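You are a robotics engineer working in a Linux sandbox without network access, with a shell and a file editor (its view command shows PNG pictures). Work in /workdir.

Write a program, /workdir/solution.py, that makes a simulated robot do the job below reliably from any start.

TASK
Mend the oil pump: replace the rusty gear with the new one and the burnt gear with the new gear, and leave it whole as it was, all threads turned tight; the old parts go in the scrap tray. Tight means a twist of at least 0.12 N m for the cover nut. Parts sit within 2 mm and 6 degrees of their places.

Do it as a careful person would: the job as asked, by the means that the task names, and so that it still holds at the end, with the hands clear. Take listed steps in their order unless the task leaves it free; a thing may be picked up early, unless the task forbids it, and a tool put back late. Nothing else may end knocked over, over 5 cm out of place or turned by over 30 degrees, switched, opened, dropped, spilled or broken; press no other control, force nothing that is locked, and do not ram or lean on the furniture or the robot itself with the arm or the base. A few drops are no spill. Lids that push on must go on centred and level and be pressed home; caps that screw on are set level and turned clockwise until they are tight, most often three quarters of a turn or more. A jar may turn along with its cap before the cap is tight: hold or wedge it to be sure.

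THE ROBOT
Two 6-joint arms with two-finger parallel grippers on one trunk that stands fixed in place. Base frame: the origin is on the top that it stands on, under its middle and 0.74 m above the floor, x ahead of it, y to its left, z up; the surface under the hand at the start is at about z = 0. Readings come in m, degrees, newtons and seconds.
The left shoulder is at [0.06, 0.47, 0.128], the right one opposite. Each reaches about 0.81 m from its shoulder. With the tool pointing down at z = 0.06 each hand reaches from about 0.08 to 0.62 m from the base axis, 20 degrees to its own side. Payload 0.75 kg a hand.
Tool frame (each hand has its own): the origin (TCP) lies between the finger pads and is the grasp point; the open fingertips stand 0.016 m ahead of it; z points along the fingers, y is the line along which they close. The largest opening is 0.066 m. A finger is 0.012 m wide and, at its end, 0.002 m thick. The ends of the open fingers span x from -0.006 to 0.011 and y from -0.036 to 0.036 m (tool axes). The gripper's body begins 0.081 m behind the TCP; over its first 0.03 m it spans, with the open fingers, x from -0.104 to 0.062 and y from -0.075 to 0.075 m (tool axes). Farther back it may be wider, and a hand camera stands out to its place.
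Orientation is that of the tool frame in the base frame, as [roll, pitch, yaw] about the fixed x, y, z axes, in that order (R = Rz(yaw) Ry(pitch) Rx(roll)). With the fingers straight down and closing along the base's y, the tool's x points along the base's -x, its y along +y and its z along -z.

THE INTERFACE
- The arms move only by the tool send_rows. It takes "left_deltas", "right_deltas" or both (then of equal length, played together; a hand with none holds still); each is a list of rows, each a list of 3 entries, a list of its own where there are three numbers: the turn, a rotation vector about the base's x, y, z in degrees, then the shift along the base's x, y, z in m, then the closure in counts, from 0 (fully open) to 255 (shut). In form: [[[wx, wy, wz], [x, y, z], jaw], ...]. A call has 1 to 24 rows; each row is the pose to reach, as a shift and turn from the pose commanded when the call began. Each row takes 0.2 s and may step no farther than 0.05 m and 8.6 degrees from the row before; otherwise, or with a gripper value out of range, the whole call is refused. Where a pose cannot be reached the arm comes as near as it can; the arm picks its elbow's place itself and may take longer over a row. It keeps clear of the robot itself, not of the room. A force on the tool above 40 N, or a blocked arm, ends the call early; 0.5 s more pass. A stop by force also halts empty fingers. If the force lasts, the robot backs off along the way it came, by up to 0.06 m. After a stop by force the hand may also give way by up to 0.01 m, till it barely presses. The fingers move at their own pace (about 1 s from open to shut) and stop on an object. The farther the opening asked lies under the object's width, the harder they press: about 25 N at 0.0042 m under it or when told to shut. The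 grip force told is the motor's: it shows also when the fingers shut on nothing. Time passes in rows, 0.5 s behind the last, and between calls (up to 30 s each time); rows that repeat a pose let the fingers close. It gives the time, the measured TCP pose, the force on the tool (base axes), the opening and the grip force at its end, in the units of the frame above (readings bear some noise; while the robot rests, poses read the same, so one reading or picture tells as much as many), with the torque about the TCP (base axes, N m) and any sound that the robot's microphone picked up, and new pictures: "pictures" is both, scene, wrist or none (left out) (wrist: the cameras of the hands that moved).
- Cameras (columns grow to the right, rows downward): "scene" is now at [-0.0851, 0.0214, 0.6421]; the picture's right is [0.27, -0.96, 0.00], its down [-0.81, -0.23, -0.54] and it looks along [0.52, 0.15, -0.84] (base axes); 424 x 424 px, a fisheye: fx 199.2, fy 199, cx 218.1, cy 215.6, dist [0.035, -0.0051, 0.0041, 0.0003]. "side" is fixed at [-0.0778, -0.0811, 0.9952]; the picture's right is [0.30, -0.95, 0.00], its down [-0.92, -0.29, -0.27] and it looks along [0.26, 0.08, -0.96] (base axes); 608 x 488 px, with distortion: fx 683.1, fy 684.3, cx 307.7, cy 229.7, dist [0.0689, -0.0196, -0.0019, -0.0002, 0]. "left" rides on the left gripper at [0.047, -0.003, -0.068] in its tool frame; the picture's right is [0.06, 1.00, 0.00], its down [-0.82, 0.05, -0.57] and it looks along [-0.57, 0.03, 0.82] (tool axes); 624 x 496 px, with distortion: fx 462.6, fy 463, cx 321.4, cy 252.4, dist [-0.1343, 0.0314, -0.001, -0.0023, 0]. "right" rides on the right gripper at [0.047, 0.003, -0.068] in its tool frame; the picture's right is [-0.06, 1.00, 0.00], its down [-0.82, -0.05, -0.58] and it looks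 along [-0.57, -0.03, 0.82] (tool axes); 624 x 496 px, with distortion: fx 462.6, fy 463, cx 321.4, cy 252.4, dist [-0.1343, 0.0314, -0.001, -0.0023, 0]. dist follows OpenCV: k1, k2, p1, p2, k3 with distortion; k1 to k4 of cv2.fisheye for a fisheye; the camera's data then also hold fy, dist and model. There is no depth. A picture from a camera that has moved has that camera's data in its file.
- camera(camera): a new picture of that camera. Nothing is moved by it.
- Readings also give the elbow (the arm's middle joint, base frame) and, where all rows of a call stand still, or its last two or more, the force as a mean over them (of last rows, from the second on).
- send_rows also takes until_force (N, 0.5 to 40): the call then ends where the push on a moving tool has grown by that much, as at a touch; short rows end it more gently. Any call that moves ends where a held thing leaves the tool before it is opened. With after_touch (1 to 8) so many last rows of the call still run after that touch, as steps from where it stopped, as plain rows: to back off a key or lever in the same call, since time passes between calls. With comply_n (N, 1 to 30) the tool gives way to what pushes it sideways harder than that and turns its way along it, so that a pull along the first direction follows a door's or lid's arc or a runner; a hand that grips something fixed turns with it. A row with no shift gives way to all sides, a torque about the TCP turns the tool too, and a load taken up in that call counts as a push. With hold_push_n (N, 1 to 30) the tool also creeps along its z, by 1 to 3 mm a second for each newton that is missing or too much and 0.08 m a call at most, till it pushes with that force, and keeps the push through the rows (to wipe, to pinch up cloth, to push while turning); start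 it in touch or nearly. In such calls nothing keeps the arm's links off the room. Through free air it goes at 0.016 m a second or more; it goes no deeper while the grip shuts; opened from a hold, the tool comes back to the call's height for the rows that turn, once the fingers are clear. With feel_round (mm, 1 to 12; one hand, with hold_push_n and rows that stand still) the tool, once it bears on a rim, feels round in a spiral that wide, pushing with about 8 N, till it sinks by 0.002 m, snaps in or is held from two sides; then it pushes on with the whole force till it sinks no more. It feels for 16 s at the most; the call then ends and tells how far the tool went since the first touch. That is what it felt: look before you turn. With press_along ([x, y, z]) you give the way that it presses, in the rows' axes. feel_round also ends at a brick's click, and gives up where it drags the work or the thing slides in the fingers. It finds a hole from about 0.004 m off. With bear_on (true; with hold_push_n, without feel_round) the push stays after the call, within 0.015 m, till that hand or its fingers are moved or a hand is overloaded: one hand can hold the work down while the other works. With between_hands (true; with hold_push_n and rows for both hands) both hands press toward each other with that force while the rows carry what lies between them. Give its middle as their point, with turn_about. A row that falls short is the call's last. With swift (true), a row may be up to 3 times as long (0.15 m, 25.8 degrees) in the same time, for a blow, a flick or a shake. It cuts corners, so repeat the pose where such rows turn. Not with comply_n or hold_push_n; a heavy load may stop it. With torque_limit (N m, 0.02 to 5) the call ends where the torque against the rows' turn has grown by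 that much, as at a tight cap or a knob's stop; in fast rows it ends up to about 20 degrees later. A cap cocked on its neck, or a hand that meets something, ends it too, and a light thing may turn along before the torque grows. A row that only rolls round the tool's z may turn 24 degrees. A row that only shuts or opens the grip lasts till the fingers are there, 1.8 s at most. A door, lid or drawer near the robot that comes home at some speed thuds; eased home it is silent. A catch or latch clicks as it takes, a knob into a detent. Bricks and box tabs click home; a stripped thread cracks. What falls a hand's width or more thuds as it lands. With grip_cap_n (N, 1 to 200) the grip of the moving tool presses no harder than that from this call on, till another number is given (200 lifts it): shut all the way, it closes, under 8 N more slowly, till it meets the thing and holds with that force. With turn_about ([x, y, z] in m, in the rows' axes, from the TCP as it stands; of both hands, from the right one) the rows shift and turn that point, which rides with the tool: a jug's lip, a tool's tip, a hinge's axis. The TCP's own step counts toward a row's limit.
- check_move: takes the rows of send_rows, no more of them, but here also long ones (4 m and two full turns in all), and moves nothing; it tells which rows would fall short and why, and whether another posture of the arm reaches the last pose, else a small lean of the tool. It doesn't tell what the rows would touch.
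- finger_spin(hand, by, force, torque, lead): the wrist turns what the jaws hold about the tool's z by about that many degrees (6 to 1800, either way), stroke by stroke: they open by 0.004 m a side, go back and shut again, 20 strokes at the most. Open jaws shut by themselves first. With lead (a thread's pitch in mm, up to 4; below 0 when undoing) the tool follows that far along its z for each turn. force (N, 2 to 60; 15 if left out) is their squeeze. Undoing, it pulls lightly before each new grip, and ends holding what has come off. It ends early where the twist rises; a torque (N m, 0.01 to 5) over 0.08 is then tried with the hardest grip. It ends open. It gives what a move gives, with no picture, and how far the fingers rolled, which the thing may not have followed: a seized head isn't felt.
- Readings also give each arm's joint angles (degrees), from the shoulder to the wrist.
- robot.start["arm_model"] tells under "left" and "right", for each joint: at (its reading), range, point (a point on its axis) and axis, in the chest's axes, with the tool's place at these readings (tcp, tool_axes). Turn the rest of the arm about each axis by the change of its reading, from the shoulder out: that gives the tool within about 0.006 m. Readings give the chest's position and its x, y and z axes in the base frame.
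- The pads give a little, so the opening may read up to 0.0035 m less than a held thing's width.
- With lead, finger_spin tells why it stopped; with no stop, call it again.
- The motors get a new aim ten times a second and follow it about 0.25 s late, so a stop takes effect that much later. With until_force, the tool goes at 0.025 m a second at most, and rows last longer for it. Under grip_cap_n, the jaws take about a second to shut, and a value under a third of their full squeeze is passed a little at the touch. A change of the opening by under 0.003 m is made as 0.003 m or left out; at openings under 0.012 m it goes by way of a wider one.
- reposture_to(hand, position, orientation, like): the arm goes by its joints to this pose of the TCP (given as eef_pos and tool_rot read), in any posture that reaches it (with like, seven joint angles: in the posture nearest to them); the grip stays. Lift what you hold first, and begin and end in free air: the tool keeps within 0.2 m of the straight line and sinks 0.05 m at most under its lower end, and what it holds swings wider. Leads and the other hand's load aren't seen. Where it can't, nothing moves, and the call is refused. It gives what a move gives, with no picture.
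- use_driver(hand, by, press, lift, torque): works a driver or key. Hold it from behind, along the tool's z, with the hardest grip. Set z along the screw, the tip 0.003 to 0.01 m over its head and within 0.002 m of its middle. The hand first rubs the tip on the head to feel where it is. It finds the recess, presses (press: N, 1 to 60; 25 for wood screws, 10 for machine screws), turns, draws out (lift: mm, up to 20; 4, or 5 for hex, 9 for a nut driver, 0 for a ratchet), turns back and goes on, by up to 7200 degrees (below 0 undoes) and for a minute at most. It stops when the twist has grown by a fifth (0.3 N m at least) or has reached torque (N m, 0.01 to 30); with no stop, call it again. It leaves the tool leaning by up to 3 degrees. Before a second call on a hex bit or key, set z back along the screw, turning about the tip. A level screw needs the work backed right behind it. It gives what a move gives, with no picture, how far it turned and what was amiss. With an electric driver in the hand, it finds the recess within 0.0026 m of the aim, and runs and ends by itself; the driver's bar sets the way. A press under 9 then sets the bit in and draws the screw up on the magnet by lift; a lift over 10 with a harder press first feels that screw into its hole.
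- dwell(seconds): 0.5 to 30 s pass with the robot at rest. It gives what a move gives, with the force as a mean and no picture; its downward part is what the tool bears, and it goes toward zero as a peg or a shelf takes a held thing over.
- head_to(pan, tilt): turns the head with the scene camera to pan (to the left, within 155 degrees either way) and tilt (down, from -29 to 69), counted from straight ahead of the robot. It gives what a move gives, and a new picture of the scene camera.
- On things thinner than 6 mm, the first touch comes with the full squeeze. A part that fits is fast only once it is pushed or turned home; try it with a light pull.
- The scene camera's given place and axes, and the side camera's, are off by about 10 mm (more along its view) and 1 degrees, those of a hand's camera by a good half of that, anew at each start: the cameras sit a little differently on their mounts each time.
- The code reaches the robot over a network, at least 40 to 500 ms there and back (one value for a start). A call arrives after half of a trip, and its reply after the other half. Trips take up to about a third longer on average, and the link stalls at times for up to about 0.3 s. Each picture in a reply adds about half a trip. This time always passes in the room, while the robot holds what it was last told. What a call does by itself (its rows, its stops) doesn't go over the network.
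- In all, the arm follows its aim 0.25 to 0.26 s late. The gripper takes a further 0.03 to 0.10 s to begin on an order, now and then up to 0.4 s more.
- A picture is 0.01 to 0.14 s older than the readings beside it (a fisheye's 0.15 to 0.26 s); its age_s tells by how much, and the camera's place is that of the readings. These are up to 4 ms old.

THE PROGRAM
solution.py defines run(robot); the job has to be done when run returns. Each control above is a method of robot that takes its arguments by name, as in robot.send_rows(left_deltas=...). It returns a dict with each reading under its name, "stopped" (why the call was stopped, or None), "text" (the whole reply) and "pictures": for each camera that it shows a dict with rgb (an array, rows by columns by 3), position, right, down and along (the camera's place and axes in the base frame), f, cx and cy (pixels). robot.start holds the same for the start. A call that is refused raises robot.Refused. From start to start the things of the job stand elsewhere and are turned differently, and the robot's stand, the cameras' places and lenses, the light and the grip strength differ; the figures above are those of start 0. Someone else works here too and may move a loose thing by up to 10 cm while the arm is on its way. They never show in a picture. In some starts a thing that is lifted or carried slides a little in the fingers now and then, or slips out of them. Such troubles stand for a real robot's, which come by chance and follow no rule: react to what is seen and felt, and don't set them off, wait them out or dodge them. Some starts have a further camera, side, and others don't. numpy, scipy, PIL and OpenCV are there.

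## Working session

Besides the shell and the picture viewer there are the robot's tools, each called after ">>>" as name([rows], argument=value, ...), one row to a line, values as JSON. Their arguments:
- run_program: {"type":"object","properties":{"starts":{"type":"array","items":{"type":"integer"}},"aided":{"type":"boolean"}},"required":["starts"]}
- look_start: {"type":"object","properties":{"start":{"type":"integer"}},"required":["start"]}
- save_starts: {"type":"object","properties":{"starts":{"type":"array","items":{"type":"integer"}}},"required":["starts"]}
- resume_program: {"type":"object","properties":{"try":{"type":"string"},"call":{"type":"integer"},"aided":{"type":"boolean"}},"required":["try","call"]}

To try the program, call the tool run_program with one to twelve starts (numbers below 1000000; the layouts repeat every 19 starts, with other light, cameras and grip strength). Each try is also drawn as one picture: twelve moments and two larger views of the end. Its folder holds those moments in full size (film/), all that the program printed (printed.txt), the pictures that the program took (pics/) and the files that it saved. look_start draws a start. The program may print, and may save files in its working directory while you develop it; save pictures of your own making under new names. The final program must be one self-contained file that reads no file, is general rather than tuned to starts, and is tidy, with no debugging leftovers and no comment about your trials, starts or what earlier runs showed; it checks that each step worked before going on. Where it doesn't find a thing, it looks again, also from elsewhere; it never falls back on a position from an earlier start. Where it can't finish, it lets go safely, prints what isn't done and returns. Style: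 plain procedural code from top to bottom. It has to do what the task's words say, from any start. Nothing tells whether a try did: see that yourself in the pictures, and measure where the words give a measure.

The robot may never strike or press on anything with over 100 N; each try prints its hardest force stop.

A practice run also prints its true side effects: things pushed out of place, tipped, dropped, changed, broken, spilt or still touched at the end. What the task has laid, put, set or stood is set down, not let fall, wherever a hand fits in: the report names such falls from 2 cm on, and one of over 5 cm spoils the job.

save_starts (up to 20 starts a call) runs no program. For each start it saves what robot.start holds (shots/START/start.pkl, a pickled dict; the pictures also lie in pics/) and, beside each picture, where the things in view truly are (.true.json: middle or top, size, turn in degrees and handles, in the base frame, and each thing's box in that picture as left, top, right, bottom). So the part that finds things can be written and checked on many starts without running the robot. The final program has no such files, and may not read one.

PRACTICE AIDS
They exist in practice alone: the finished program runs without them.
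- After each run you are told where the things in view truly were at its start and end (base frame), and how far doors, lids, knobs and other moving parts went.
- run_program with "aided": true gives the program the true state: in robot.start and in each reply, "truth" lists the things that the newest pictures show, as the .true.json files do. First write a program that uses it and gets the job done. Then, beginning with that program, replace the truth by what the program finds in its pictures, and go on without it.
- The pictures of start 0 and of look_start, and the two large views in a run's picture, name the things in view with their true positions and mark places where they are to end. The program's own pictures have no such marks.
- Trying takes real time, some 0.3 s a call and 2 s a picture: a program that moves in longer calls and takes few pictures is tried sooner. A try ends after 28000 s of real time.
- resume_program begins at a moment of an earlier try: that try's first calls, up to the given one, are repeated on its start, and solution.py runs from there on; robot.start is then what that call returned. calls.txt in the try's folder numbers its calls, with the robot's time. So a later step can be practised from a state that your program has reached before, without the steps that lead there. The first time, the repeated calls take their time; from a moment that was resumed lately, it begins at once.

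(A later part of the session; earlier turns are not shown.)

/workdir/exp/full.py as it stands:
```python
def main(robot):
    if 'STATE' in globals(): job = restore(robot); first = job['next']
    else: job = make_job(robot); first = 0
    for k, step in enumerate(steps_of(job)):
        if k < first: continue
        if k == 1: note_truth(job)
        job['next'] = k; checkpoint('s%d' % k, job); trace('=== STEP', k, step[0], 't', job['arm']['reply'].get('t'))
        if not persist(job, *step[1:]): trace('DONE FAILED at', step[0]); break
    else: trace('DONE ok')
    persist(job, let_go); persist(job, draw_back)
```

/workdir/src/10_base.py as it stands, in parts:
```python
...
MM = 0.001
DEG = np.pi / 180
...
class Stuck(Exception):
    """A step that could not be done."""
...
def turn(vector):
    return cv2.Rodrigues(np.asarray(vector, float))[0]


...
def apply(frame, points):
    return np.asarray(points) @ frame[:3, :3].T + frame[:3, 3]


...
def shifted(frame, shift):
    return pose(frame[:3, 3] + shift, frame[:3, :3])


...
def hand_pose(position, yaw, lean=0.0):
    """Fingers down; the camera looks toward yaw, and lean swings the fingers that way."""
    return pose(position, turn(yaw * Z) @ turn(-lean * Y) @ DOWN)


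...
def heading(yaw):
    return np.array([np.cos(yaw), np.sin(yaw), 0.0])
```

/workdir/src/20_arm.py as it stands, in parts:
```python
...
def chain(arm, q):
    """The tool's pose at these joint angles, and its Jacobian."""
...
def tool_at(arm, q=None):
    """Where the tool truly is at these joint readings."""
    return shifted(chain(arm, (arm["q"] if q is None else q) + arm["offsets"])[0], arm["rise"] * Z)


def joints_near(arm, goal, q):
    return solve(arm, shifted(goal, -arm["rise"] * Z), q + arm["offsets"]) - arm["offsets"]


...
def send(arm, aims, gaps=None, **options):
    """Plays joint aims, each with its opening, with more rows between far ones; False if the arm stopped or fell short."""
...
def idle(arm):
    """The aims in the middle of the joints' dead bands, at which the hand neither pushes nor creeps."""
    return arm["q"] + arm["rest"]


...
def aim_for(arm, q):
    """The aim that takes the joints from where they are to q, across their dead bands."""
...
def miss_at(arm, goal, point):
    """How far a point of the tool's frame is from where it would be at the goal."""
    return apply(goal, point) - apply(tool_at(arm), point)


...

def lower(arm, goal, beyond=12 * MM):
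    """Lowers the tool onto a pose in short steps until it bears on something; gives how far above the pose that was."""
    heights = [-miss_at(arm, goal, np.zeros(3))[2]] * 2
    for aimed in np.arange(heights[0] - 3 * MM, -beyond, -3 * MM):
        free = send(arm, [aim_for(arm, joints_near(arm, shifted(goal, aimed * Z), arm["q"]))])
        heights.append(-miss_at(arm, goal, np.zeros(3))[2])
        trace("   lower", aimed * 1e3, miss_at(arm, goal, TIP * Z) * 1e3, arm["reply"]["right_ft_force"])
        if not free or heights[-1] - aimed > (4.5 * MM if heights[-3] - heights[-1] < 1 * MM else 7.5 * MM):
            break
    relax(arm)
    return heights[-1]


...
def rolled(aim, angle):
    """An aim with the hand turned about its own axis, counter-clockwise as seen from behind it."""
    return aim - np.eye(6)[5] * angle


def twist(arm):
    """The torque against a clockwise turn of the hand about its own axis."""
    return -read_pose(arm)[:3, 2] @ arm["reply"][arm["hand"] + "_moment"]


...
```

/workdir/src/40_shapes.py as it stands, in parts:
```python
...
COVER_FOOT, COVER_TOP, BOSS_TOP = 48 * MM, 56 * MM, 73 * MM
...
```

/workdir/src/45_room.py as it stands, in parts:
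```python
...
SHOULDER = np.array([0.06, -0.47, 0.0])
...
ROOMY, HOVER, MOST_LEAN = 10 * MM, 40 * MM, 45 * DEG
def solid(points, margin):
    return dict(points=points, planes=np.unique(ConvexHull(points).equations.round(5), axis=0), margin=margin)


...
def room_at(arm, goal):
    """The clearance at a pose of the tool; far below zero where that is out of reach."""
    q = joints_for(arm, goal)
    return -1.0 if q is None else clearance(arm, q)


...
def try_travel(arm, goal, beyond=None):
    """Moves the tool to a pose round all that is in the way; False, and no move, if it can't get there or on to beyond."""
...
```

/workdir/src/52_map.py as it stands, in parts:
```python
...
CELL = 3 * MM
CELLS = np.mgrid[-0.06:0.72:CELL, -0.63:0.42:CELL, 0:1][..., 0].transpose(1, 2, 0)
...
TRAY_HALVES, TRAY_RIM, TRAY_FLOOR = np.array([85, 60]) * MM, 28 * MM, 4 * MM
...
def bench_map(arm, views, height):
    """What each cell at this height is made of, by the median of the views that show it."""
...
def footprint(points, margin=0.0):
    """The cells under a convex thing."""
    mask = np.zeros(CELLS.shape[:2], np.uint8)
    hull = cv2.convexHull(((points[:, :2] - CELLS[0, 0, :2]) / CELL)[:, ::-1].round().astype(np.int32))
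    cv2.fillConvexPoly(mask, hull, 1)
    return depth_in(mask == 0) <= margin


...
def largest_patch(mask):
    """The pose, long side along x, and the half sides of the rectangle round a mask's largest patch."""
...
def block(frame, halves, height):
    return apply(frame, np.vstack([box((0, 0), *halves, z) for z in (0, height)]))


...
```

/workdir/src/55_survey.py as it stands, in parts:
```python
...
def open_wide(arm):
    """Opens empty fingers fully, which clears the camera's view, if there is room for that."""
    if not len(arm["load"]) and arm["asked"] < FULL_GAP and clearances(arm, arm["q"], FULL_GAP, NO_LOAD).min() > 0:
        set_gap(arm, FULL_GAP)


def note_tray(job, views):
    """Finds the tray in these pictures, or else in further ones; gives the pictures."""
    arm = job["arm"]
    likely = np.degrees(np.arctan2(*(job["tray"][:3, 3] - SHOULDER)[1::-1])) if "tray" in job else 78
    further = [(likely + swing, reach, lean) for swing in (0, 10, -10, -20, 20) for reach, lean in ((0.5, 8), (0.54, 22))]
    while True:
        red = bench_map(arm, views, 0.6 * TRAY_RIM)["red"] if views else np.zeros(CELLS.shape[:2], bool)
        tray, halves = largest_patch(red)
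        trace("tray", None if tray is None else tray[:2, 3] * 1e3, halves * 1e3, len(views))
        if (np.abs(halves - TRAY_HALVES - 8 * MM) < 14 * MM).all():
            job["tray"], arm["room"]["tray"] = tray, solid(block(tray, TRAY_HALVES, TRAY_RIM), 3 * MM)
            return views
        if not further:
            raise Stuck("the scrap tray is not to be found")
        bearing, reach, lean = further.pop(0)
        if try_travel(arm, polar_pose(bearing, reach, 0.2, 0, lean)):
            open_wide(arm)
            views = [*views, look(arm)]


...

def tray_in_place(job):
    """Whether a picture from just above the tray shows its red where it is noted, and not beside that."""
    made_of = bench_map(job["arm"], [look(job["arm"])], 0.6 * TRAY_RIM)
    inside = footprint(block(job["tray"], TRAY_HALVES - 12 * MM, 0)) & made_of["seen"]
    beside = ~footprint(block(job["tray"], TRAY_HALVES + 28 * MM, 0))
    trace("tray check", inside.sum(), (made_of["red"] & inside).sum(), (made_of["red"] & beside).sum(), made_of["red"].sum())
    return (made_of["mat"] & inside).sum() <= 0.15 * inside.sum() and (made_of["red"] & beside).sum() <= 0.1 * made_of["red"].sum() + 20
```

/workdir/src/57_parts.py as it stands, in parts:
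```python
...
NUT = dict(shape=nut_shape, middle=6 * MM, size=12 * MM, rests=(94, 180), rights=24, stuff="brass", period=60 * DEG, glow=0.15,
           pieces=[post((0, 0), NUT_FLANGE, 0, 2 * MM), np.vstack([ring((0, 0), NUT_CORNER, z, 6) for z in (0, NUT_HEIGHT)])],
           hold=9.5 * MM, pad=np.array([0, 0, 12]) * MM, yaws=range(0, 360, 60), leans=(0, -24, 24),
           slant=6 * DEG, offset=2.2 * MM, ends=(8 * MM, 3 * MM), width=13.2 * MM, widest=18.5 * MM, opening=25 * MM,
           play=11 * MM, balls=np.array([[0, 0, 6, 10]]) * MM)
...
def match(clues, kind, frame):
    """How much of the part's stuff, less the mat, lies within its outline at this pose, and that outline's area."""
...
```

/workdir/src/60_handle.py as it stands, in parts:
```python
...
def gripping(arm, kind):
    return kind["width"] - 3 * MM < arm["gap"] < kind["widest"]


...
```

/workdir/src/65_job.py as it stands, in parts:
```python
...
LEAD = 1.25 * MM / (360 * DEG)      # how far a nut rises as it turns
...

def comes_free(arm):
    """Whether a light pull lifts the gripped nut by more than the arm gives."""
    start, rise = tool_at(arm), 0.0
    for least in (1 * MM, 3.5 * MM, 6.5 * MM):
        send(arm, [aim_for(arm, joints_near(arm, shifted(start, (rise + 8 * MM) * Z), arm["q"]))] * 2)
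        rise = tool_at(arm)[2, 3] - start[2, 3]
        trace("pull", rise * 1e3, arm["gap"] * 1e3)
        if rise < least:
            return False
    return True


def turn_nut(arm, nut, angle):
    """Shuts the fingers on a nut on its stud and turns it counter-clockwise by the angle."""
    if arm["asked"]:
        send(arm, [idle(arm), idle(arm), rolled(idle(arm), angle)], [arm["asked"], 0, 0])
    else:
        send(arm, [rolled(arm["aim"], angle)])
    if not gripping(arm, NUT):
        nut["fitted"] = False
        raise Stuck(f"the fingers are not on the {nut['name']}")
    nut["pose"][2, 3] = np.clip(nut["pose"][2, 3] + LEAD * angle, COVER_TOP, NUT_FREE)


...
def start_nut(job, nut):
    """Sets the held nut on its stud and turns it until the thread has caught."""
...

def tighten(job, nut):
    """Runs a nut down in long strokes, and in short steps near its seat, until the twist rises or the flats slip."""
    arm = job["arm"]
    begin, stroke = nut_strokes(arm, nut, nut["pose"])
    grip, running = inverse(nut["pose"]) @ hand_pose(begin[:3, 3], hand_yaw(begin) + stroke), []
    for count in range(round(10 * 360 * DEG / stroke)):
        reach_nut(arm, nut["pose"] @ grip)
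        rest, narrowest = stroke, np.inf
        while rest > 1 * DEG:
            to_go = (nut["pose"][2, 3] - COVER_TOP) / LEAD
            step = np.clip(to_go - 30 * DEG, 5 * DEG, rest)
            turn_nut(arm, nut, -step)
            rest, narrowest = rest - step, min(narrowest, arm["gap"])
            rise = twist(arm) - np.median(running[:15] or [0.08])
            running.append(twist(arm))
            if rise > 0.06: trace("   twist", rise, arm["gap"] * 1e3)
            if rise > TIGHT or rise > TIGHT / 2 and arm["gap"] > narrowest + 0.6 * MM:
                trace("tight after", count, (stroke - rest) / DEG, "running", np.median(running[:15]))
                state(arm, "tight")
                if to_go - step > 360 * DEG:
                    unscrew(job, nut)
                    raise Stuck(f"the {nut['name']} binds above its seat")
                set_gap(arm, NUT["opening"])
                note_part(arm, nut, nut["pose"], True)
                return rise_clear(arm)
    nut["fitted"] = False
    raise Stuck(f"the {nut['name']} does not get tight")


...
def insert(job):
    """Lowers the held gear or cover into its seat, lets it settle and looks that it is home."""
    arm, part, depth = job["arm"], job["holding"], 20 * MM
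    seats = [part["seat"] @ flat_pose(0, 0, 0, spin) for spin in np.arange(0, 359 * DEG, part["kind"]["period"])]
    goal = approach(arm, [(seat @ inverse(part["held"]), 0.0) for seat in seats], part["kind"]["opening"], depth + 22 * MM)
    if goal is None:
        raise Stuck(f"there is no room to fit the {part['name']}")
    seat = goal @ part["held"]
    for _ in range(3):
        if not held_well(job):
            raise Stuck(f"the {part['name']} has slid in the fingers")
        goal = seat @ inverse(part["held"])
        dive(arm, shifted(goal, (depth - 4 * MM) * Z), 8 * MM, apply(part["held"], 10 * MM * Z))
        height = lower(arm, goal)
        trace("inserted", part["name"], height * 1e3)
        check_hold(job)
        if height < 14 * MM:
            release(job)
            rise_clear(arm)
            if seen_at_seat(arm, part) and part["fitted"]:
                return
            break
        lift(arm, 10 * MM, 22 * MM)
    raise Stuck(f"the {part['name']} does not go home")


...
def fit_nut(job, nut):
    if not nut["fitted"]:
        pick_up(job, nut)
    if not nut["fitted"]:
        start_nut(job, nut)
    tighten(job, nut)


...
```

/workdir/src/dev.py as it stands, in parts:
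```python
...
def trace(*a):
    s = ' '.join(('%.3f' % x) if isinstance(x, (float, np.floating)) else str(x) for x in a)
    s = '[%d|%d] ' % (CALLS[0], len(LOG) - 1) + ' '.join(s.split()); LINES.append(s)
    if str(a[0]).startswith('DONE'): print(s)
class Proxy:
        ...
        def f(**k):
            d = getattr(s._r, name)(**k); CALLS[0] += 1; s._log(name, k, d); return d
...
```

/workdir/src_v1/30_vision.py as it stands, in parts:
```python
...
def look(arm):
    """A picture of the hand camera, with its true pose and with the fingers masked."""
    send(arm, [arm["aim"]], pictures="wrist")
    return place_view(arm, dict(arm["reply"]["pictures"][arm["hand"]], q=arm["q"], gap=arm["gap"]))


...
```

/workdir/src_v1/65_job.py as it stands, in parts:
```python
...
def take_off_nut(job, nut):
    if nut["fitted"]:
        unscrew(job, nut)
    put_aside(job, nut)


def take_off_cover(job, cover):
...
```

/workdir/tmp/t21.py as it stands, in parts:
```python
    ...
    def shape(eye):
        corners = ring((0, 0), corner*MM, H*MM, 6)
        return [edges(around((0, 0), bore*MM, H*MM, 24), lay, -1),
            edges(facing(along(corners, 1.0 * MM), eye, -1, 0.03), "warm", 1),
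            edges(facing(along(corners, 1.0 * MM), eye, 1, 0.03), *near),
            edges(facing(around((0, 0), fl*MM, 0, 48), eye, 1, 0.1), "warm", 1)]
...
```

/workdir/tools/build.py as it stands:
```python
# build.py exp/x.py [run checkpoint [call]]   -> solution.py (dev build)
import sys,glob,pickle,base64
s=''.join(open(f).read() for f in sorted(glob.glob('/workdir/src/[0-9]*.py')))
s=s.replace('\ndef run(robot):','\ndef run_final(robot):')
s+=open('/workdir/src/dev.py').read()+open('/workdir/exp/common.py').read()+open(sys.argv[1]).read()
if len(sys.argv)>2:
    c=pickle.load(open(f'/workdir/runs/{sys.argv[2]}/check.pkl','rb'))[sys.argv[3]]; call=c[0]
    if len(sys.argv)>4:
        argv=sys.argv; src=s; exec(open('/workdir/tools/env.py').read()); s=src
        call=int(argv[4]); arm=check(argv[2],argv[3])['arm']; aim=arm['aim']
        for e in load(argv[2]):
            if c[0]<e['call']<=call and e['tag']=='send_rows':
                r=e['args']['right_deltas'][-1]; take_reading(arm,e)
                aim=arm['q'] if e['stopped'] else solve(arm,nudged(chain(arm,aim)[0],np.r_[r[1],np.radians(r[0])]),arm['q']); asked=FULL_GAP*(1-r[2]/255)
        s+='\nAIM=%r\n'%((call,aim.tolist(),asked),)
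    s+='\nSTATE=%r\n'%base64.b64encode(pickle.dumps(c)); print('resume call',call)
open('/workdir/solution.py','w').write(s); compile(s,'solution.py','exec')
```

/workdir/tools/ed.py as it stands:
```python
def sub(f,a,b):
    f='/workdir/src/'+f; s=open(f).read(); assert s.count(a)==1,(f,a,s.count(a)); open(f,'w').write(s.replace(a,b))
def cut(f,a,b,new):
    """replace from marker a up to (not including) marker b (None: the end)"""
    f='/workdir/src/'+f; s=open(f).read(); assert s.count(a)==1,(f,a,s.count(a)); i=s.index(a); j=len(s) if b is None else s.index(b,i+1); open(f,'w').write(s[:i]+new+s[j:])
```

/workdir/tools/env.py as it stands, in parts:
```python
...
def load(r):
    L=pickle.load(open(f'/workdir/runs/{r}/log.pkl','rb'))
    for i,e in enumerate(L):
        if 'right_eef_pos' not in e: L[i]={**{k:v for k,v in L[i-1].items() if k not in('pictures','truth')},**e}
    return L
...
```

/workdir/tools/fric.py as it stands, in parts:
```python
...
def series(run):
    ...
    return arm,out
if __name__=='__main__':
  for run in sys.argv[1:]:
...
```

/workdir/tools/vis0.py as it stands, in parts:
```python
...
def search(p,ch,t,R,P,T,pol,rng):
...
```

```bash
cd /workdir && cat > tools/pulls.py <<'E'
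import re,sys
sys.argv=sys.argv
args=sys.argv[1:]
src=open('/workdir/tools/fric.py').read().replace("if __name__=='__main__':","if False:")
exec(src)
for run in args:
    arm,S=series(run); byi={s['i']:s for s in S}
    out=[]
    for l in open(f'/workdir/runs/{run}/trace.txt'):
        m=re.match(r'\[(\d+)\|(\d+)\] pull (\S+) (\S+)',l)
        if m:
            s=byi.get(int(m[2]))
            if s is None: continue
            p=chain(arm,s['q'])[0][:3,3]; a=chain(arm,s['aim'])[0][:3,3]; b=chain(arm,s['prev'])[0][:3,3]
            pre=byi.get(int(m[2])-1)
            out.append('r%.2f rise%5.1f F%5.1f(%5.1f) lag%5.1f d%4.1f'%(np.hypot(*(p-SHOULDER)[:2]),float(m[3]),s['F'][2],pre['F'][2] if pre else 0,(a-p)[2]*1e3,(a-b)[2]*1e3))
    print(run); 
    for k in range(0,len(out),3): print('   ',' | '.join(out[k:k+3]))
E
python tools/pulls.py 024_start8 024_start0 027_start0 027_start13 022_start12 020_start6
```

```text
024_start8
    r0.45 rise  2.4 F-19.1( -2.3) lag 25.8 d14.4 | r0.45 rise  2.5 F-19.1(-19.1) lag 27.7 d 2.0 | r0.45 rise  1.9 F-19.5(  0.6) lag 26.3 d15.0
    r0.45 rise  2.4 F-16.5(-19.5) lag 27.3 d 1.5 | r0.45 rise  5.7 F -3.3(  0.3) lag 22.4 d14.8 | r0.45 rise 11.6 F -4.2( -3.3) lag 22.2 d 5.7
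    r0.45 rise 18.0 F -4.4( -4.2) lag 21.7 d 5.9 | r0.36 rise  1.6 F-17.9(  0.3) lag 21.9 d14.3 | r0.36 rise  2.1 F-21.2(-17.9) lag 22.8 d 1.3
    r0.36 rise  2.8 F-20.3(  0.2) lag 20.7 d14.0 | r0.36 rise  3.0 F-20.4(-20.3) lag 22.9 d 2.4 | r0.36 rise  6.7 F -4.1( -0.7) lag 16.8 d13.8
    r0.36 rise 12.9 F -4.5( -4.1) lag 17.1 d 6.7 | r0.36 rise 18.7 F -4.3( -4.5) lag 17.6 d 6.3 | r0.43 rise  2.1 F-19.1(  0.6) lag 24.8 d15.0
    r0.43 rise  2.4 F-20.1(-19.1) lag 26.4 d 1.9 | r0.43 rise  1.0 F-17.3( -1.3) lag 25.2 d13.7 | r0.43 rise  4.1 F -3.7(  0.3) lag 22.0 d14.7
    r0.43 rise  8.1 F -4.0( -3.7) lag 21.6 d 3.6 | r0.43 rise 11.9 F -3.7( -4.0) lag 21.7 d 4.1 | r0.45 rise  0.7 F-21.0( 11.1) lag 27.7 d24.2
    r0.36 rise  0.0 F-21.6( 13.5) lag 23.9 d21.4 | r0.43 rise  1.0 F-21.2(  6.0) lag 26.1 d21.1 | r0.43 rise  1.4 F-20.5(-21.2) lag 26.5 d 0.9
024_start0
    r0.53 rise  0.5 F-18.2(  3.3) lag 29.6 d16.0 | r0.53 rise  0.1 F-13.9(  3.0) lag 30.0 d15.6 | r0.53 rise  4.5 F -3.6(  6.3) lag 26.4 d15.7
    r0.53 rise  8.8 F -2.9( -3.6) lag 26.6 d 4.5 | r0.53 rise 12.7 F -3.2( -2.9) lag 27.0 d 4.3 | r0.45 rise  0.1 F-18.1(  1.0) lag 27.4 d15.3
    r0.45 rise  7.0 F -3.4(  1.6) lag 20.5 d15.1 | r0.45 rise 13.0 F -3.6( -3.4) lag 21.4 d 6.9 | r0.45 rise 19.1 F -4.2( -3.6) lag 21.3 d 6.1
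    r0.52 rise  0.1 F-16.1(  6.8) lag 29.8 d16.9 | r0.52 rise  3.5 F -4.2(  3.4) lag 26.4 d15.9 | r0.52 rise  7.3 F -3.3( -4.2) lag 26.2 d 3.5
    r0.52 rise 12.4 F -2.3( -3.3) lag 18.4 d-2.6 | r0.53 rise  9.0 F -2.4( -0.9) lag 23.5 d22.4 | r0.53 rise  8.9 F  1.6( -2.4) lag  0.0 d-23.6
    r0.53 rise 29.5 F -1.5(  1.6) lag 11.7 d32.3 | r0.45 rise  0.2 F-11.3(  7.8) lag 12.0 d21.1 | r0.52 rise  0.1 F -6.4(  4.3) lag 18.8 d21.7
027_start0
    r0.53 rise  2.6 F-18.5(  0.0) lag 26.2 d16.2 | r0.53 rise  3.8 F-17.8(-18.5) lag 27.5 d 2.5 | r0.53 rise  5.5 F-18.8(-17.8) lag 27.0 d 1.1
    r0.53 rise  2.1 F-16.7( -0.5) lag 25.4 d15.4 | r0.53 rise  3.5 F-17.1(-16.7) lag 26.1 d 2.1 | r0.53 rise  4.1 F-18.1(-17.1) lag 26.9 d 1.4
    r0.53 rise  2.8 F -4.0(  0.3) lag 24.7 d15.9 | r0.53 rise  7.2 F -3.8( -4.0) lag 23.2 d 2.8 | r0.53 rise 10.4 F -4.0( -3.8) lag 24.3 d 4.4
    r0.45 rise  2.7 F-15.8( -0.1) lag 22.8 d15.2 | r0.45 rise  2.8 F-18.6(-15.8) lag 25.0 d 2.4 | r0.45 rise  2.4 F-18.0(  0.8) lag 21.1 d15.0
    r0.45 rise  3.7 F-17.6(-18.0) lag 22.0 d 2.2 | r0.45 rise  4.1 F-14.9(-17.6) lag 22.7 d 1.1 | r0.45 rise  4.7 F -3.7(  0.3) lag 18.8 d14.5
    r0.45 rise  9.8 F -4.5( -3.7) lag 18.1 d 4.4 | r0.45 rise 13.8 F -4.4( -4.5) lag 19.1 d 5.0 | r0.52 rise  0.3 F-17.4(  0.3) lag 28.5 d15.9
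    r0.52 rise  4.3 F -3.3( -0.1) lag 24.5 d15.9 | r0.52 rise  8.2 F -4.3( -3.3) lag 24.9 d 4.3 | r0.52 rise 11.9 F -4.0( -4.3) lag 25.0 d 3.8
    r0.53 rise  3.4 F-18.0(  0.8) lag 28.0 d23.3 | r0.53 rise 11.4 F  1.9(-18.0) lag  0.0 d-20.0 | r0.53 rise 28.0 F -4.1(  1.9) lag 14.7 d31.3
027_start13
    r0.45 rise  1.8 F-19.7(  0.6) lag 23.2 d15.2 | r0.45 rise  2.1 F-20.3(-19.7) lag 24.6 d 1.6 | r0.45 rise  1.7 F-20.4( -0.4) lag 22.6 d15.1
    r0.45 rise  2.1 F-20.1(-20.4) lag 23.5 d 1.3 | r0.45 rise  6.3 F -4.1(  0.9) lag 17.9 d15.5 | r0.46 rise 10.9 F -3.4( -4.1) lag 19.1 d 5.7
    r0.45 rise 15.8 F -4.4( -3.4) lag 18.7 d 4.5 | r0.36 rise  2.7 F-20.3(  0.1) lag 17.4 d13.7 | r0.36 rise  4.1 F-20.5(-20.3) lag 18.3 d 2.4
    r0.36 rise  4.4 F-21.0(-20.5) lag 19.3 d 1.3 | r0.36 rise -0.0 F-19.4(  3.0) lag 18.7 d13.8 | r0.36 rise  7.0 F -3.2( -0.1) lag 12.8 d13.1
    r0.36 rise 13.4 F -3.6( -3.2) lag 13.0 d 6.6 | r0.36 rise 19.9 F -3.9( -3.6) lag 13.1 d 6.7 | r0.43 rise  2.3 F-18.8(  0.1) lag 20.7 d14.3
    r0.43 rise  2.5 F-22.2(-18.8) lag 22.6 d 2.2 | r0.43 rise  2.1 F-21.2( -0.2) lag 20.8 d14.7 | r0.43 rise  2.3 F-20.8(-21.2) lag 22.6 d 1.9
    r0.43 rise  6.7 F -3.9( -0.1) lag 16.3 d14.7 | r0.43 rise 12.3 F -3.6( -3.9) lag 17.3 d 6.7 | r0.43 rise 18.6 F -3.7( -3.6) lag 16.7 d 5.7Traceback (most recent call last):
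  File "/workdir/tools/pulls.py", line 7, in <module>
    arm,S=series(run); byi={s['i']:s for s in S}
          ~~~~~~^^^^^
  File "<string>", line 6, in series
  File "<string>", line 114, in make_arm
KeyError: 'right'
```

```bash
cd /workdir && cat > tools/fz.py <<'E'
import sys
args=sys.argv[1:]
exec(open('/workdir/tools/fric.py').read().replace("if __name__=='__main__':","if False:"))
for run in args:
    try: arm,S=series(run)
    except Exception as e: continue
    up=[];dn=[]
    for s in S:
        p=chain(arm,s['q'])[0][:3,3]; p0=chain(arm,s['q0'])[0][:3,3]; d=p-p0
        if abs(d[2])>.0025 and np.hypot(*d[:2])<.5*abs(d[2]): (up if d[2]>0 else dn).append((np.hypot(*(p-SHOULDER)[:2]),s['F'][2]))
    o=run+' '
    for n,A in (('up',up),('down',dn)):
        A=np.array(A).reshape(-1,2)
        for a,b in((0,.25),(.25,.4),(.4,.8)):
            F=A[(A[:,0]>a)&(A[:,0]<=b),1]
            if len(F)>2: o+=' | %s r<%.2f n%d %s'%(n,b,len(F),np.percentile(F,[10,50,90]).round(1))
    print(o)
E
python tools/fz.py 016_start0 016_start11 016_start12 016_start13 016_start14 016_start19 016_start31 016_start33 016_start6 016_start9 017_start8 012_start5 012_start7 024_start8 027_start13; grep -n "lower" runs/027_start13/trace.txt | tail -32 | cut -c1-110
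```

```text
016_start0 
016_start11 
016_start12 
016_start13 
016_start14 
016_start19 
016_start31 
016_start33 
016_start6 
016_start9 
017_start8 
012_start5 
012_start7  | down r<0.80 n3 [0.5 1.6 2.6]
024_start8  | up r<0.25 n3 [-6.3 -6.2 -1.6] | up r<0.40 n32 [-6.7 -4.2 -3.1] | up r<0.80 n31 [-7.8 -4.7 -3.7] | down r<0.25 n6 [0.8 2.6 3. ] | down r<0.40 n37 [0.9 2.6 3.4] | down r<0.80 n51 [-1.6  1.1  3. ]
027_start13  | up r<0.40 n10 [-5.6 -3.5 -2.2] | up r<0.80 n29 [-6.4 -4.9 -3.7] | down r<0.25 n5 [2.2 2.7 3. ] | down r<0.40 n23 [0.1 2.  3.2] | down r<0.80 n16 [-0.6  1.3  2.6]
52:[241|241] lower 9.852 [ 1.17 1.48 -8.51] [-0.7, -1.8, 2.0]
53:[242|242] lower 6.852 [ 0.67 0.14 -5.94] [-1.5, 0.0, 2.6]
54:[243|243] lower 3.852 [ 0.73 -0.23 -2.37] [-0.8, -0.1, 2.1]
55:[244|244] lower 0.852 [ 0.59 0.06 -1.17] [0.3, 0.4, 2.0]
56:[245|245] lower -2.148 [0.49 0.03 1.22] [-0.7, -2.0, 10.1]
57:[246|246] lower -5.148 [ 0.63 -0.19 2.01] [-0.4, -4.3, 20.8]
58:[247|247] lower -8.148 [ 0.34 -0.9 3.17] [-0.8, -6.5, 22.4]
59:[248|248] lower -11.148 [ 0.39 -1.39 4.37] [-1.1, -7.7, 32.6]
79:[327|327] lower 9.487 [ 0.48 -0.12 -9.96] [0.0, 0.3, 2.9]
80:[328|328] lower 6.487 [-0.97 0.04 -5.98] [0.0, 2.1, 2.2]
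81:[329|329] lower 3.487 [-0.95 -0.15 -3.29] [-0.6, 0.2, 3.0]
82:[330|330] lower 0.487 [-0.76 0.77 -0.29] [-0.1, 1.3, 2.7]
83:[331|331] lower -2.513 [-0.83 0.23 1.18] [-1.5, -1.1, 10.3]
84:[332|332] lower -5.513 [-1.2 -0.41 1.97] [-2.5, -5.6, 20.9]
85:[333|333] lower -8.513 [-1.52 -1.23 4.14] [-0.9, -7.5, 23.2]
87:[334|334] lower -11.513 [-1.42 -1.23 4.24] [-1.0, -1.0, -0.1]
93:[374|374] lower 12.400 [ 0.24 0.97 -12.69] [-0.6, -0.3, 0.5]
94:[375|375] lower 9.400 [-0.21 1.89 -9.55] [1.5, -4.1, -1.6]
95:[376|376] lower 6.400 [ 0.24 0.32 -6.78] [0.8, -2.5, -1.3]
96:[377|377] lower 3.400 [ 0.28 -1.04 -4.93] [-0.9, -0.6, 0.7]
97:[378|378] lower 0.400 [ 0.12 -1.01 -2.34] [-1.6, -0.4, 1.0]
98:[379|379] lower -2.600 [ 0.19 -0.96 0.24] [-0.4, 1.1, 0.1]
99:[380|380] lower -5.600 [-0.24 -0.78 1.34] [0.3, -2.3, 12.3]
100:[381|381] lower -8.600 [ 0.24 -1.43 1.52] [2.5, -4.6, 19.8]
101:[382|382] lower -11.600 [ 0.61 -2.59 1.9 ] [3.6, -9.0, 25.5]
110:[426|426] lower 8.916 [ -1.59 0.4 -10.24] [-0.3, 2.8, -0.9]
111:[427|427] lower 5.916 [ 0.31 0.38 -10.31] [-0.5, -4.1, -0.3]
112:[428|428] lower 2.916 [ 1.11 0.06 -8.95] [0.2, -0.1, 0.6]
113:[429|429] lower -0.084 [-0.34 -0.18 -6.71] [0.0, -0.7, 0.6]
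114:[430|430] lower -3.084 [-0.32 0.3 -3.36] [-0.3, -0.4, 0.7]
115:[431|431] lower -6.084 [ 0.59 -0.37 -1.15] [-0.8, -0.1, 1.2]
116:[432|432] lower -9.084 [ 0.39 -0.28 0.88] [-0.7, -8.4, 2.8]
```

```bash
cd /workdir && cat > tools/fz.py <<'E'
import sys,pickle,numpy as np,glob
for run in sorted(glob.glob('/workdir/runs/*/log.pkl')):
    L=[e for e in pickle.load(open(run,'rb')) if 'right_eef_pos' in e]
    up=[];dn=[]
    for a,b in zip(L,L[1:]):
        d=np.array(b['right_eef_pos'])-a['right_eef_pos']
        if abs(d[2])>.02: (up if d[2]>0 else dn).append(b['right_ft_force'][2])
    if len(up)>3 and len(dn)>3: print(run.split('/')[3],len(up),np.percentile(up,[0,10,50]).round(1),len(dn),np.percentile(dn,[50,90,100]).round(1))
E
python tools/fz.py
```

```text
004_start2 9 [-2.9 -2.7 -1.3] 9 [0.3 2.  2.3]
004_start5 9 [-3.2 -2.6 -1.5] 10 [0.8 2.1 2.1]
006_start2 9 [-4.2 -4.  -3.3] 10 [1.8 2.9 3. ]
006_start7 9 [-3.9 -3.9 -3.1] 10 [1.9 2.3 2.7]
010_start2 7 [-4.1 -4.  -3.7] 9 [1.9 2.7 2.9]
011_start2 9 [-5.2 -5.1 -1.1] 8 [1.8 3.6 3.9]
013_start2 7 [-5.9 -5.7 -3.7] 5 [1.7 3.1 3.2]
016_start0 5 [-4.1 -3.7  1.1] 9 [0.2 2.1 3. ]
016_start19 5 [-3.1 -2.9  2.1] 9 [-2.7  3.4  3.6]
017_start8 5 [-4.6 -4.3 -3.2] 5 [1.6 2.9 3.4]
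019_start2 47 [-6.1 -5.2 -3.4] 35 [0.9 2.7 3.5]
020_start0 47 [-6.6 -5.8 -4.2] 36 [0.6 2.6 3.3]
020_start12 60 [-6.6 -5.4 -3.8] 40 [0.8 2.6 2.9]
020_start6 49 [-6.9 -5.9 -3.8] 38 [1.4 2.9 3.9]
020_start8 26 [-6.9 -6.1 -4. ] 21 [1.  2.8 6.3]
024_start0 78 [-6.5 -5.6 -3.9] 54 [0.3 2.6 3.8]
024_start8 47 [-6.9 -5.8 -3.7] 31 [0.7 3.4 3.8]
025_start0 9 [-3.2 -3.  -2.2] 16 [1.8 2.1 2.6]
026_start0 24 [-3.5 -3.4 -2.6] 46 [1.9 2.4 2.7]
027_start0 52 [-6.8 -5.6 -3.1] 37 [0.3 2.6 3. ]
027_start13 34 [-5.1 -4.  -2.7] 28 [1.3 2.8 3.6]
```

```bash
cd /workdir && cat tools/ed.py && cat > tmp/e1.py <<'E'
exec(open('/workdir/tools/ed.py').read())
sub('20_arm.py','''def lower(arm, goal, beyond=12 * MM):
    """Lowers the tool onto a pose in short steps until it bears on something; gives how far above the pose that was."""
    heights = [-miss_at(arm, goal, np.zeros(3))[2]] * 2
    for aimed in np.arange(heights[0] - 3 * MM, -beyond, -3 * MM):''','''def lower(arm, goal, force=8):
    """Lowers the tool onto a pose in short steps until it bears on something; gives how far above the pose that was."""
    heights = [-miss_at(arm, goal, np.zeros(3))[2]] * 2
    for aimed in np.arange(heights[0] - 3 * MM, -15 * MM, -3 * MM):''')
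sub('20_arm.py','''        if not free or heights[-1] - aimed > (4.5 * MM if heights[-3] - heights[-1] < 1 * MM else 7.5 * MM):
''','''        if not free or push(arm) > force or heights[-1] - aimed > 9 * MM:
''')
sub('20_arm.py','''    heights = [-miss_at(arm, goal, np.zeros(3))[2]] * 2
    for aimed in np.arange(heights[0] - 3 * MM, -15 * MM, -3 * MM):''','''    height = -miss_at(arm, goal, np.zeros(3))[2]
    for aimed in np.arange(height - 3 * MM, -15 * MM, -3 * MM):''')
sub('20_arm.py','''        heights.append(-miss_at(arm, goal, np.zeros(3))[2])
''','''        height = -miss_at(arm, goal, np.zeros(3))[2]
''')
sub('20_arm.py','heights[-1] - aimed > 9 * MM','height - aimed > 9 * MM')
sub('20_arm.py','    return heights[-1]\n','    return height\n')
sub('20_arm.py','''def twist(arm):''','''def push(arm):
    """The force with which the tool presses down, the joints' friction included."""
    return arm["reply"][arm["hand"] + "_ft_force"][2]


def twist(arm):''')
cut('65_job.py','def comes_free(arm):','def turn_nut(','''def comes_free(arm):
    """Whether a light pull lifts the gripped nut off its stud."""
    start = tool_at(arm)
    for aimed in np.arange(2, 19, 2.5) * MM:
        send(arm, [aim_for(arm, joints_near(arm, shifted(start, aimed * Z), arm["q"]))] * 2)
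        trace("pull", (tool_at(arm)[2, 3] - start[2, 3]) * 1e3, arm["gap"] * 1e3, push(arm))
        if push(arm) < -9:
            break
        if tool_at(arm)[2, 3] - start[2, 3] > 6 * MM:
            return True
    return False


''')
sub('65_job.py','''    if arm["asked"]:
        send(arm, [idle(arm), idle(arm), rolled(idle(arm), angle)], [arm["asked"], 0, 0])
    else:
        send(arm, [rolled(arm["aim"], angle)])
    if not gripping(arm, NUT):
''','''    if arm["asked"]:
        turned = send(arm, [idle(arm), idle(arm), rolled(idle(arm), angle)], [arm["asked"], 0, 0])
    else:
        turned = send(arm, [rolled(arm["aim"], angle)])
    if not (turned and gripping(arm, NUT)):
''')
sub('65_job.py','''def tighten(job, nut):
    """Runs a nut down in long strokes, and in short steps near its seat, until the twist rises or the flats slip."""
''','''def tighten(job, nut, doubt):
    """Runs a nut down in long strokes, and in short steps near its seat, until the twist rises or the flats slip.

    doubt: by how much the nut may be lower than noted."""
''')
sub('65_job.py','''            to_go = (nut["pose"][2, 3] - COVER_TOP) / LEAD
''','''            to_go = (nut["pose"][2, 3] - doubt - COVER_TOP) / LEAD
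''')
sub('65_job.py','''    if not nut["fitted"]:
        start_nut(job, nut)
    tighten(job, nut)
''','''    if nut["fitted"]:
        return tighten(job, nut, 2 * MM)
    start_nut(job, nut)
    tighten(job, nut, 0)
''')
sub('65_job.py','''        height = lower(arm, goal)
        trace("inserted"''','''        height = lower(arm, goal, 15)
        trace("inserted"''')
cut('55_survey.py','def note_tray(job, views):','def tray_in_place(','''def sights_of(arm, place):
    """Pictures of a far place, one after the other, from the sides that the arm can get to."""
    bearing = np.arctan2(*(place - SHOULDER)[1::-1])
    for swivel in (0, -30, 30):
        for distance, lean in itertools.product((0.3, 0.24), (10, 20, 0)):
            tool = hand_pose(np.zeros(3), bearing + swivel * DEG, lean * DEG)
            goal = shifted(tool, place - apply(tool @ arm["mount"], distance * Z))
            if room_at(arm, goal) > ROOMY and try_travel(arm, goal):
                open_wide(arm)
                yield look(arm)
                break


def note_tray(job, views):
    """Finds the tray in these pictures, or else with further ones."""
    arm = job["arm"]
    likely = job["tray"][:3, 3] - SHOULDER if "tray" in job else 0.68 * heading(78 * DEG)
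    further = (view for swing in (0, 12, -12, -24) for view in sights_of(arm, SHOULDER + turn(swing * DEG * Z) @ likely))
    while True:
        red = bench_map(arm, views, 0.6 * TRAY_RIM)["red"] if views else np.zeros(CELLS.shape[:2], bool)
        tray, halves = largest_patch(red)
        trace("tray", None if tray is None else tray[:2, 3] * 1e3, halves * 1e3, len(views))
        if (np.abs(halves - TRAY_HALVES - 8 * MM) < 14 * MM).all():
            job["tray"], arm["room"]["tray"] = tray, solid(block(tray, TRAY_HALVES, TRAY_RIM), 3 * MM)
            return
        views = [*views, next(further, None)]
        if views[-1] is None:
            raise Stuck("the scrap tray is not to be found")


def in_tray(job, gear):
    """Whether a fresh picture shows an old gear in the scrap tray."""
    inside = footprint(block(job["tray"], TRAY_HALVES, 0))
    for view in sights_of(job["arm"], job["tray"][:3, 3]):
        area = (bench_map(job["arm"], [view], 25 * MM)[gear["kind"]["stuff"]] & inside).sum() * CELL ** 2
        trace("in tray", gear["name"], area * 1e6)
        if area > 350 * MM ** 2:
            return True
    return False


''')
E
python tmp/e1.py && sed -n '/^def lower/,/^def lift/p' src/20_arm.py && python tools/table.py 0 1 2 3 4 5 6 7 8 9 10 11 12 13 14 15 16 17 18 2>&1 | cut -c1-220 | head -40
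```

```text
def sub(f,a,b):
    f='/workdir/src/'+f; s=open(f).read(); assert s.count(a)==1,(f,a,s.count(a)); open(f,'w').write(s.replace(a,b))
def cut(f,a,b,new):
    """replace from marker a up to (not including) marker b (None: the end)"""
    f='/workdir/src/'+f; s=open(f).read(); assert s.count(a)==1,(f,a,s.count(a)); i=s.index(a); j=len(s) if b is None else s.index(b,i+1); open(f,'w').write(s[:i]+new+s[j:])
def lower(arm, goal, force=8):
    """Lowers the tool onto a pose in short steps until it bears on something; gives how far above the pose that was."""
    height = -miss_at(arm, goal, np.zeros(3))[2]
    for aimed in np.arange(height - 3 * MM, -15 * MM, -3 * MM):
        free = send(arm, [aim_for(arm, joints_near(arm, shifted(goal, aimed * Z), arm["q"]))])
        height = -miss_at(arm, goal, np.zeros(3))[2]
        trace("   lower", aimed * 1e3, miss_at(arm, goal, TIP * Z) * 1e3, arm["reply"]["right_ft_force"])
        if not free or push(arm) > force or height - aimed > 9 * MM:
            break
    relax(arm)
    return height


def lift(arm, guided, height):
0 rack(0.344,-0.240,y-90) leaflet(0.513,0.060,y-95) new gear(0.151,-0.031,y170) new gear(0.433,-0.229,y92,T128) cover(0.286,-0.020,y-90) tray(0.248,0.192,y-53) spanner(0.550,-0.420,y-30) True [15.9, 57.3] [0.3268, 0.1309
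1 rack(0.295,-0.190,y-90) leaflet(0.495,-0.024,y-88) new gear(0.148,-0.071,y-86) new gear(0.155,-0.152,y172) cover(0.236,0.030,y-90) tray(0.157,0.250,y-117) spanner(0.500,-0.370,y-30) True [25.3, 44.5] [0.3056, 0.1772, 0
2 rack(0.295,-0.240,y-90) leaflet(0.483,0.081,y-91) new gear(0.267,-0.372,y-173) new gear(0.379,-0.220,y-47) cover(0.236,-0.020,y-90) tray(0.193,0.185,y-69) spanner(0.500,-0.420,y-30) True [-7.5, 51.3] [0.3507, 0.0419, 0
3 rack(0.245,-0.290,y-90) leaflet(0.447,0.055,y-97) new gear(0.177,-0.242,y-94) new gear(0.212,-0.419,y168) cover(0.186,-0.070,y-90) tray(0.213,0.152,y-84) spanner(0.450,-0.470,y-30) True [-21.4, 68.8] [0.3502, 0.0436, 0
4 rack(0.295,-0.290,y-90) leaflet(0.483,-0.029,y-96) new gear(0.102,-0.188,y59) new gear(0.206,-0.408,y-166) cover(0.236,-0.070,y-90) tray(0.276,0.170,y-80) spanner(0.500,-0.470,y-30) True [-20.7, 52.1] [0.2871, 0.0259, 
5 rack(0.295,-0.290,y-90) leaflet(0.472,-0.001,y-84) new gear(0.149,-0.127,y156) new gear(0.472,-0.271,y108) cover(0.236,-0.070,y-90) tray(0.176,0.165,y-115) spanner(0.500,-0.470,y-30) True [21.5, 46.2] [0.3436, 0.079, 0
6 rack(0.195,-0.290,y-90) leaflet(0.366,-0.044,y-88) new gear(0.079,-0.203,y-137) new gear(0.267,-0.335,y-165) cover(0.136,-0.070,y-90) tray(0.106,0.203,y-100) spanner(0.400,-0.470,y-30) True [-16.1, 68.8] [0.3004, 0.469
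7 rack(0.345,-0.240,y-90) leaflet(0.538,0.065,y-79) new gear(0.169,-0.224,y-173) new gear(0.529,-0.205,y162) cover(0.286,-0.020,y-90) tray(0.259,0.198,y-55) True [28.2, 68.8] [0.3392, 0.0972, 0.2359] [0.299, -0.1884, 0.2
8 rack(0.245,-0.290,y-90) leaflet(0.431,-0.170,y-97) new gear(0.078,-0.342,y-149) new gear(0.160,-0.298,y150) cover(0.186,-0.070,y-90) tray(0.198,0.153,y-104) spanner(0.450,-0.470,y-30) True [-18.0, 68.8] [0.3957, 0.4696
9 rack(0.395,-0.290,y-90) leaflet(0.619,-0.042,y-89) new gear(0.121,-0.111,y-49) new gear(0.296,-0.277,y179) cover(0.336,-0.070,y-90) tray(0.320,0.170,y-54) True [-11.9, 58.6] [0.344, 0.0771, 0.2355] [0.3049, -0.1776, 0.
10 rack(0.295,-0.290,y-90) leaflet(0.508,-0.017,y-94) new gear(0.063,-0.120,y162) new gear(0.467,-0.298,y169) cover(0.236,-0.070,y-90) tray(0.278,0.182,y-104) spanner(0.500,-0.470,y-30) True [-14.5, 58.6] [0.3469, 0.0613
11 rack(0.245,-0.240,y-90) leaflet(0.383,0.070,y-84) new gear(0.171,-0.221,y122) new gear(0.362,-0.227,y-136) cover(0.186,-0.020,y-90) tray(0.093,0.220,y-68) spanner(0.450,-0.420,y-30) True [-14.8, 61.3] [0.3461, 0.0681,
12 rack(0.295,-0.262,y-106) leaflet(0.472,0.101,y-82) new gear(0.104,-0.035,y-123) new gear(0.226,-0.318,y83,T39) cover(0.236,-0.020,y-90) tray(0.142,0.170,y-73) spanner(0.500,-0.420,y-30) True [-22.7, 58.8] [0.2775, 0.0
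13 rack(0.245,-0.290,y-90) leaflet(0.448,-0.141,y-98) new gear(0.110,-0.321,y19) new gear(0.162,-0.172,y-114) cover(0.186,-0.070,y-90) tray(0.060,0.172,y-69) spanner(0.450,-0.470,y-30) True [-14.7, 59.2] [0.3505, 0.0422,
14 rack(0.168,-0.282,y-99) leaflet(0.500,-0.056,y-92) new gear(0.108,-0.198,y-103,T90) new gear(0.338,-0.268,y-116) cover(0.236,-0.070,y-90) tray(0.275,0.179,y-63) spanner(0.500,-0.470,y-30) True [-3.3, 68.8] [0.3434, 0.
15 rack(0.195,-0.290,y-90) leaflet(0.401,-0.030,y-94) new gear(0.084,-0.224,y117) new gear(0.231,-0.153,y126) cover(0.136,-0.070,y-90) spanner(0.400,-0.470,y-30) True [3.2, 68.8] [0.3954, 0.4698, 0.2036] [0.301, -0.3484,
16 rack(0.245,-0.290,y-90) leaflet(0.449,-0.060,y-96) new gear(0.098,-0.092,y-19) new gear(0.148,-0.243,y-134) cover(0.186,-0.070,y-90) tray(0.202,0.145,y-120) spanner(0.450,-0.470,y-30) True [-5.1, 61.1] [0.2888, 0.0044
17 rack(0.245,-0.290,y-90) leaflet(0.440,-0.066,y-95) new gear(0.062,-0.271,y-154) new gear(0.273,-0.177,y63) cover(0.186,-0.070,y-90) tray(0.214,0.208,y-119) spanner(0.450,-0.470,y-30) True [-13.9, 63.2] [0.3965, 0.4699
18 rack(0.345,-0.240,y-90) leaflet(0.523,-0.061,y-100) new gear(0.244,-0.268,y-101) new gear(0.406,-0.335,y-35) cover(0.286,-0.020,y-90) tray(0.237,0.205,y-69) spanner(0.550,-0.420,y-30) True [-3.6, 68.8] [0.3395, 0.0951
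```

```bash
cd /workdir && cat > tools/final.py <<'E'
# final.py [out] -> the final, self-contained program (src without the dev lines)
import glob,re,ast,sys,builtins
out=sys.argv[1] if len(sys.argv)>1 else '/workdir/solution.py'
s=''.join(open(f).read() for f in sorted(glob.glob('/workdir/src/[0-9]*.py')))
keep=[l.rstrip() for l in s.split('\n') if not re.search(r'(^\s*|: )(trace|audit|state|extra|checkpoint)\(',l)]
s=re.sub(r'\n{4,}','\n\n\n','\n'.join(keep)).rstrip()+'\n'
tree=ast.parse(s)
top=set()
for n in tree.body:
    if isinstance(n,(ast.FunctionDef,ast.ClassDef)): top.add(n.name)
    elif isinstance(n,(ast.Import,ast.ImportFrom)): top|={a.asname or a.name for a in n.names}
    else: top|={m.id for m in ast.walk(n) if isinstance(m,ast.Name) and isinstance(m.ctx,ast.Store)}
loads=[m.id for m in ast.walk(tree) if isinstance(m,ast.Name) and isinstance(m.ctx,ast.Load)]
print('unused top-level:',sorted(top-set(loads)-{'run'}))
for n in tree.body:
    if isinstance(n,ast.FunctionDef):
        st={m.id for m in ast.walk(n) if isinstance(m,ast.Name) and isinstance(m.ctx,ast.Store)}
        ar={m.arg for m in ast.walk(n) if isinstance(m,ast.arg)}
        inner={m.name for m in ast.walk(n) if isinstance(m,(ast.FunctionDef,ast.ExceptHandler))}
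        ld={m.id for m in ast.walk(n) if isinstance(m,ast.Name) and isinstance(m.ctx,ast.Load)}
        u=(st|ar)-ld-{'_'}; und=ld-st-ar-top-inner-set(dir(builtins)); sh=(st|ar)&top
        if u or und or sh: print(n.name,'unused',u or '', 'undefined',und or '', 'shadows',sh or '')
print('lines',s.count('\n'),'longest',max(map(len,s.split('\n'))))
open(out,'w').write(s)
E
python tools/final.py tmp/final.py && python tools/build.py exp/full.py
```

```text
unused top-level: []
flat_pose unused  undefined  shadows {'z'}
move unused  undefined  shadows {'travel'}
edge_profiles unused  undefined  shadows {'solid'}
edge_matches unused  undefined  shadows {'peaks'}
fit unused  undefined  shadows {'match'}
finger_shape unused {'eye'} undefined  shadows 
plate_edges unused  undefined  shadows {'z'}
cover_edges unused  undefined  shadows {'z'}
cover_shape unused  undefined  shadows {'z'}
gear_shape unused {'eye'} undefined  shadows 
leaflet_shape unused {'eye'} undefined  shadows 
block unused  undefined  shadows {'z'}
tuck unused  undefined  shadows {'z'}
note_pump_bulk unused  undefined  shadows {'z'}
measure_hold unused  undefined  shadows {'z'}
unscrew unused {'count'} undefined  shadows 
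tighten unused {'count'} undefined  shadows 
scrap unused {'height'} undefined  shadows 
recover unused  undefined  shadows {'z'}
lines 2014 longest 137
```

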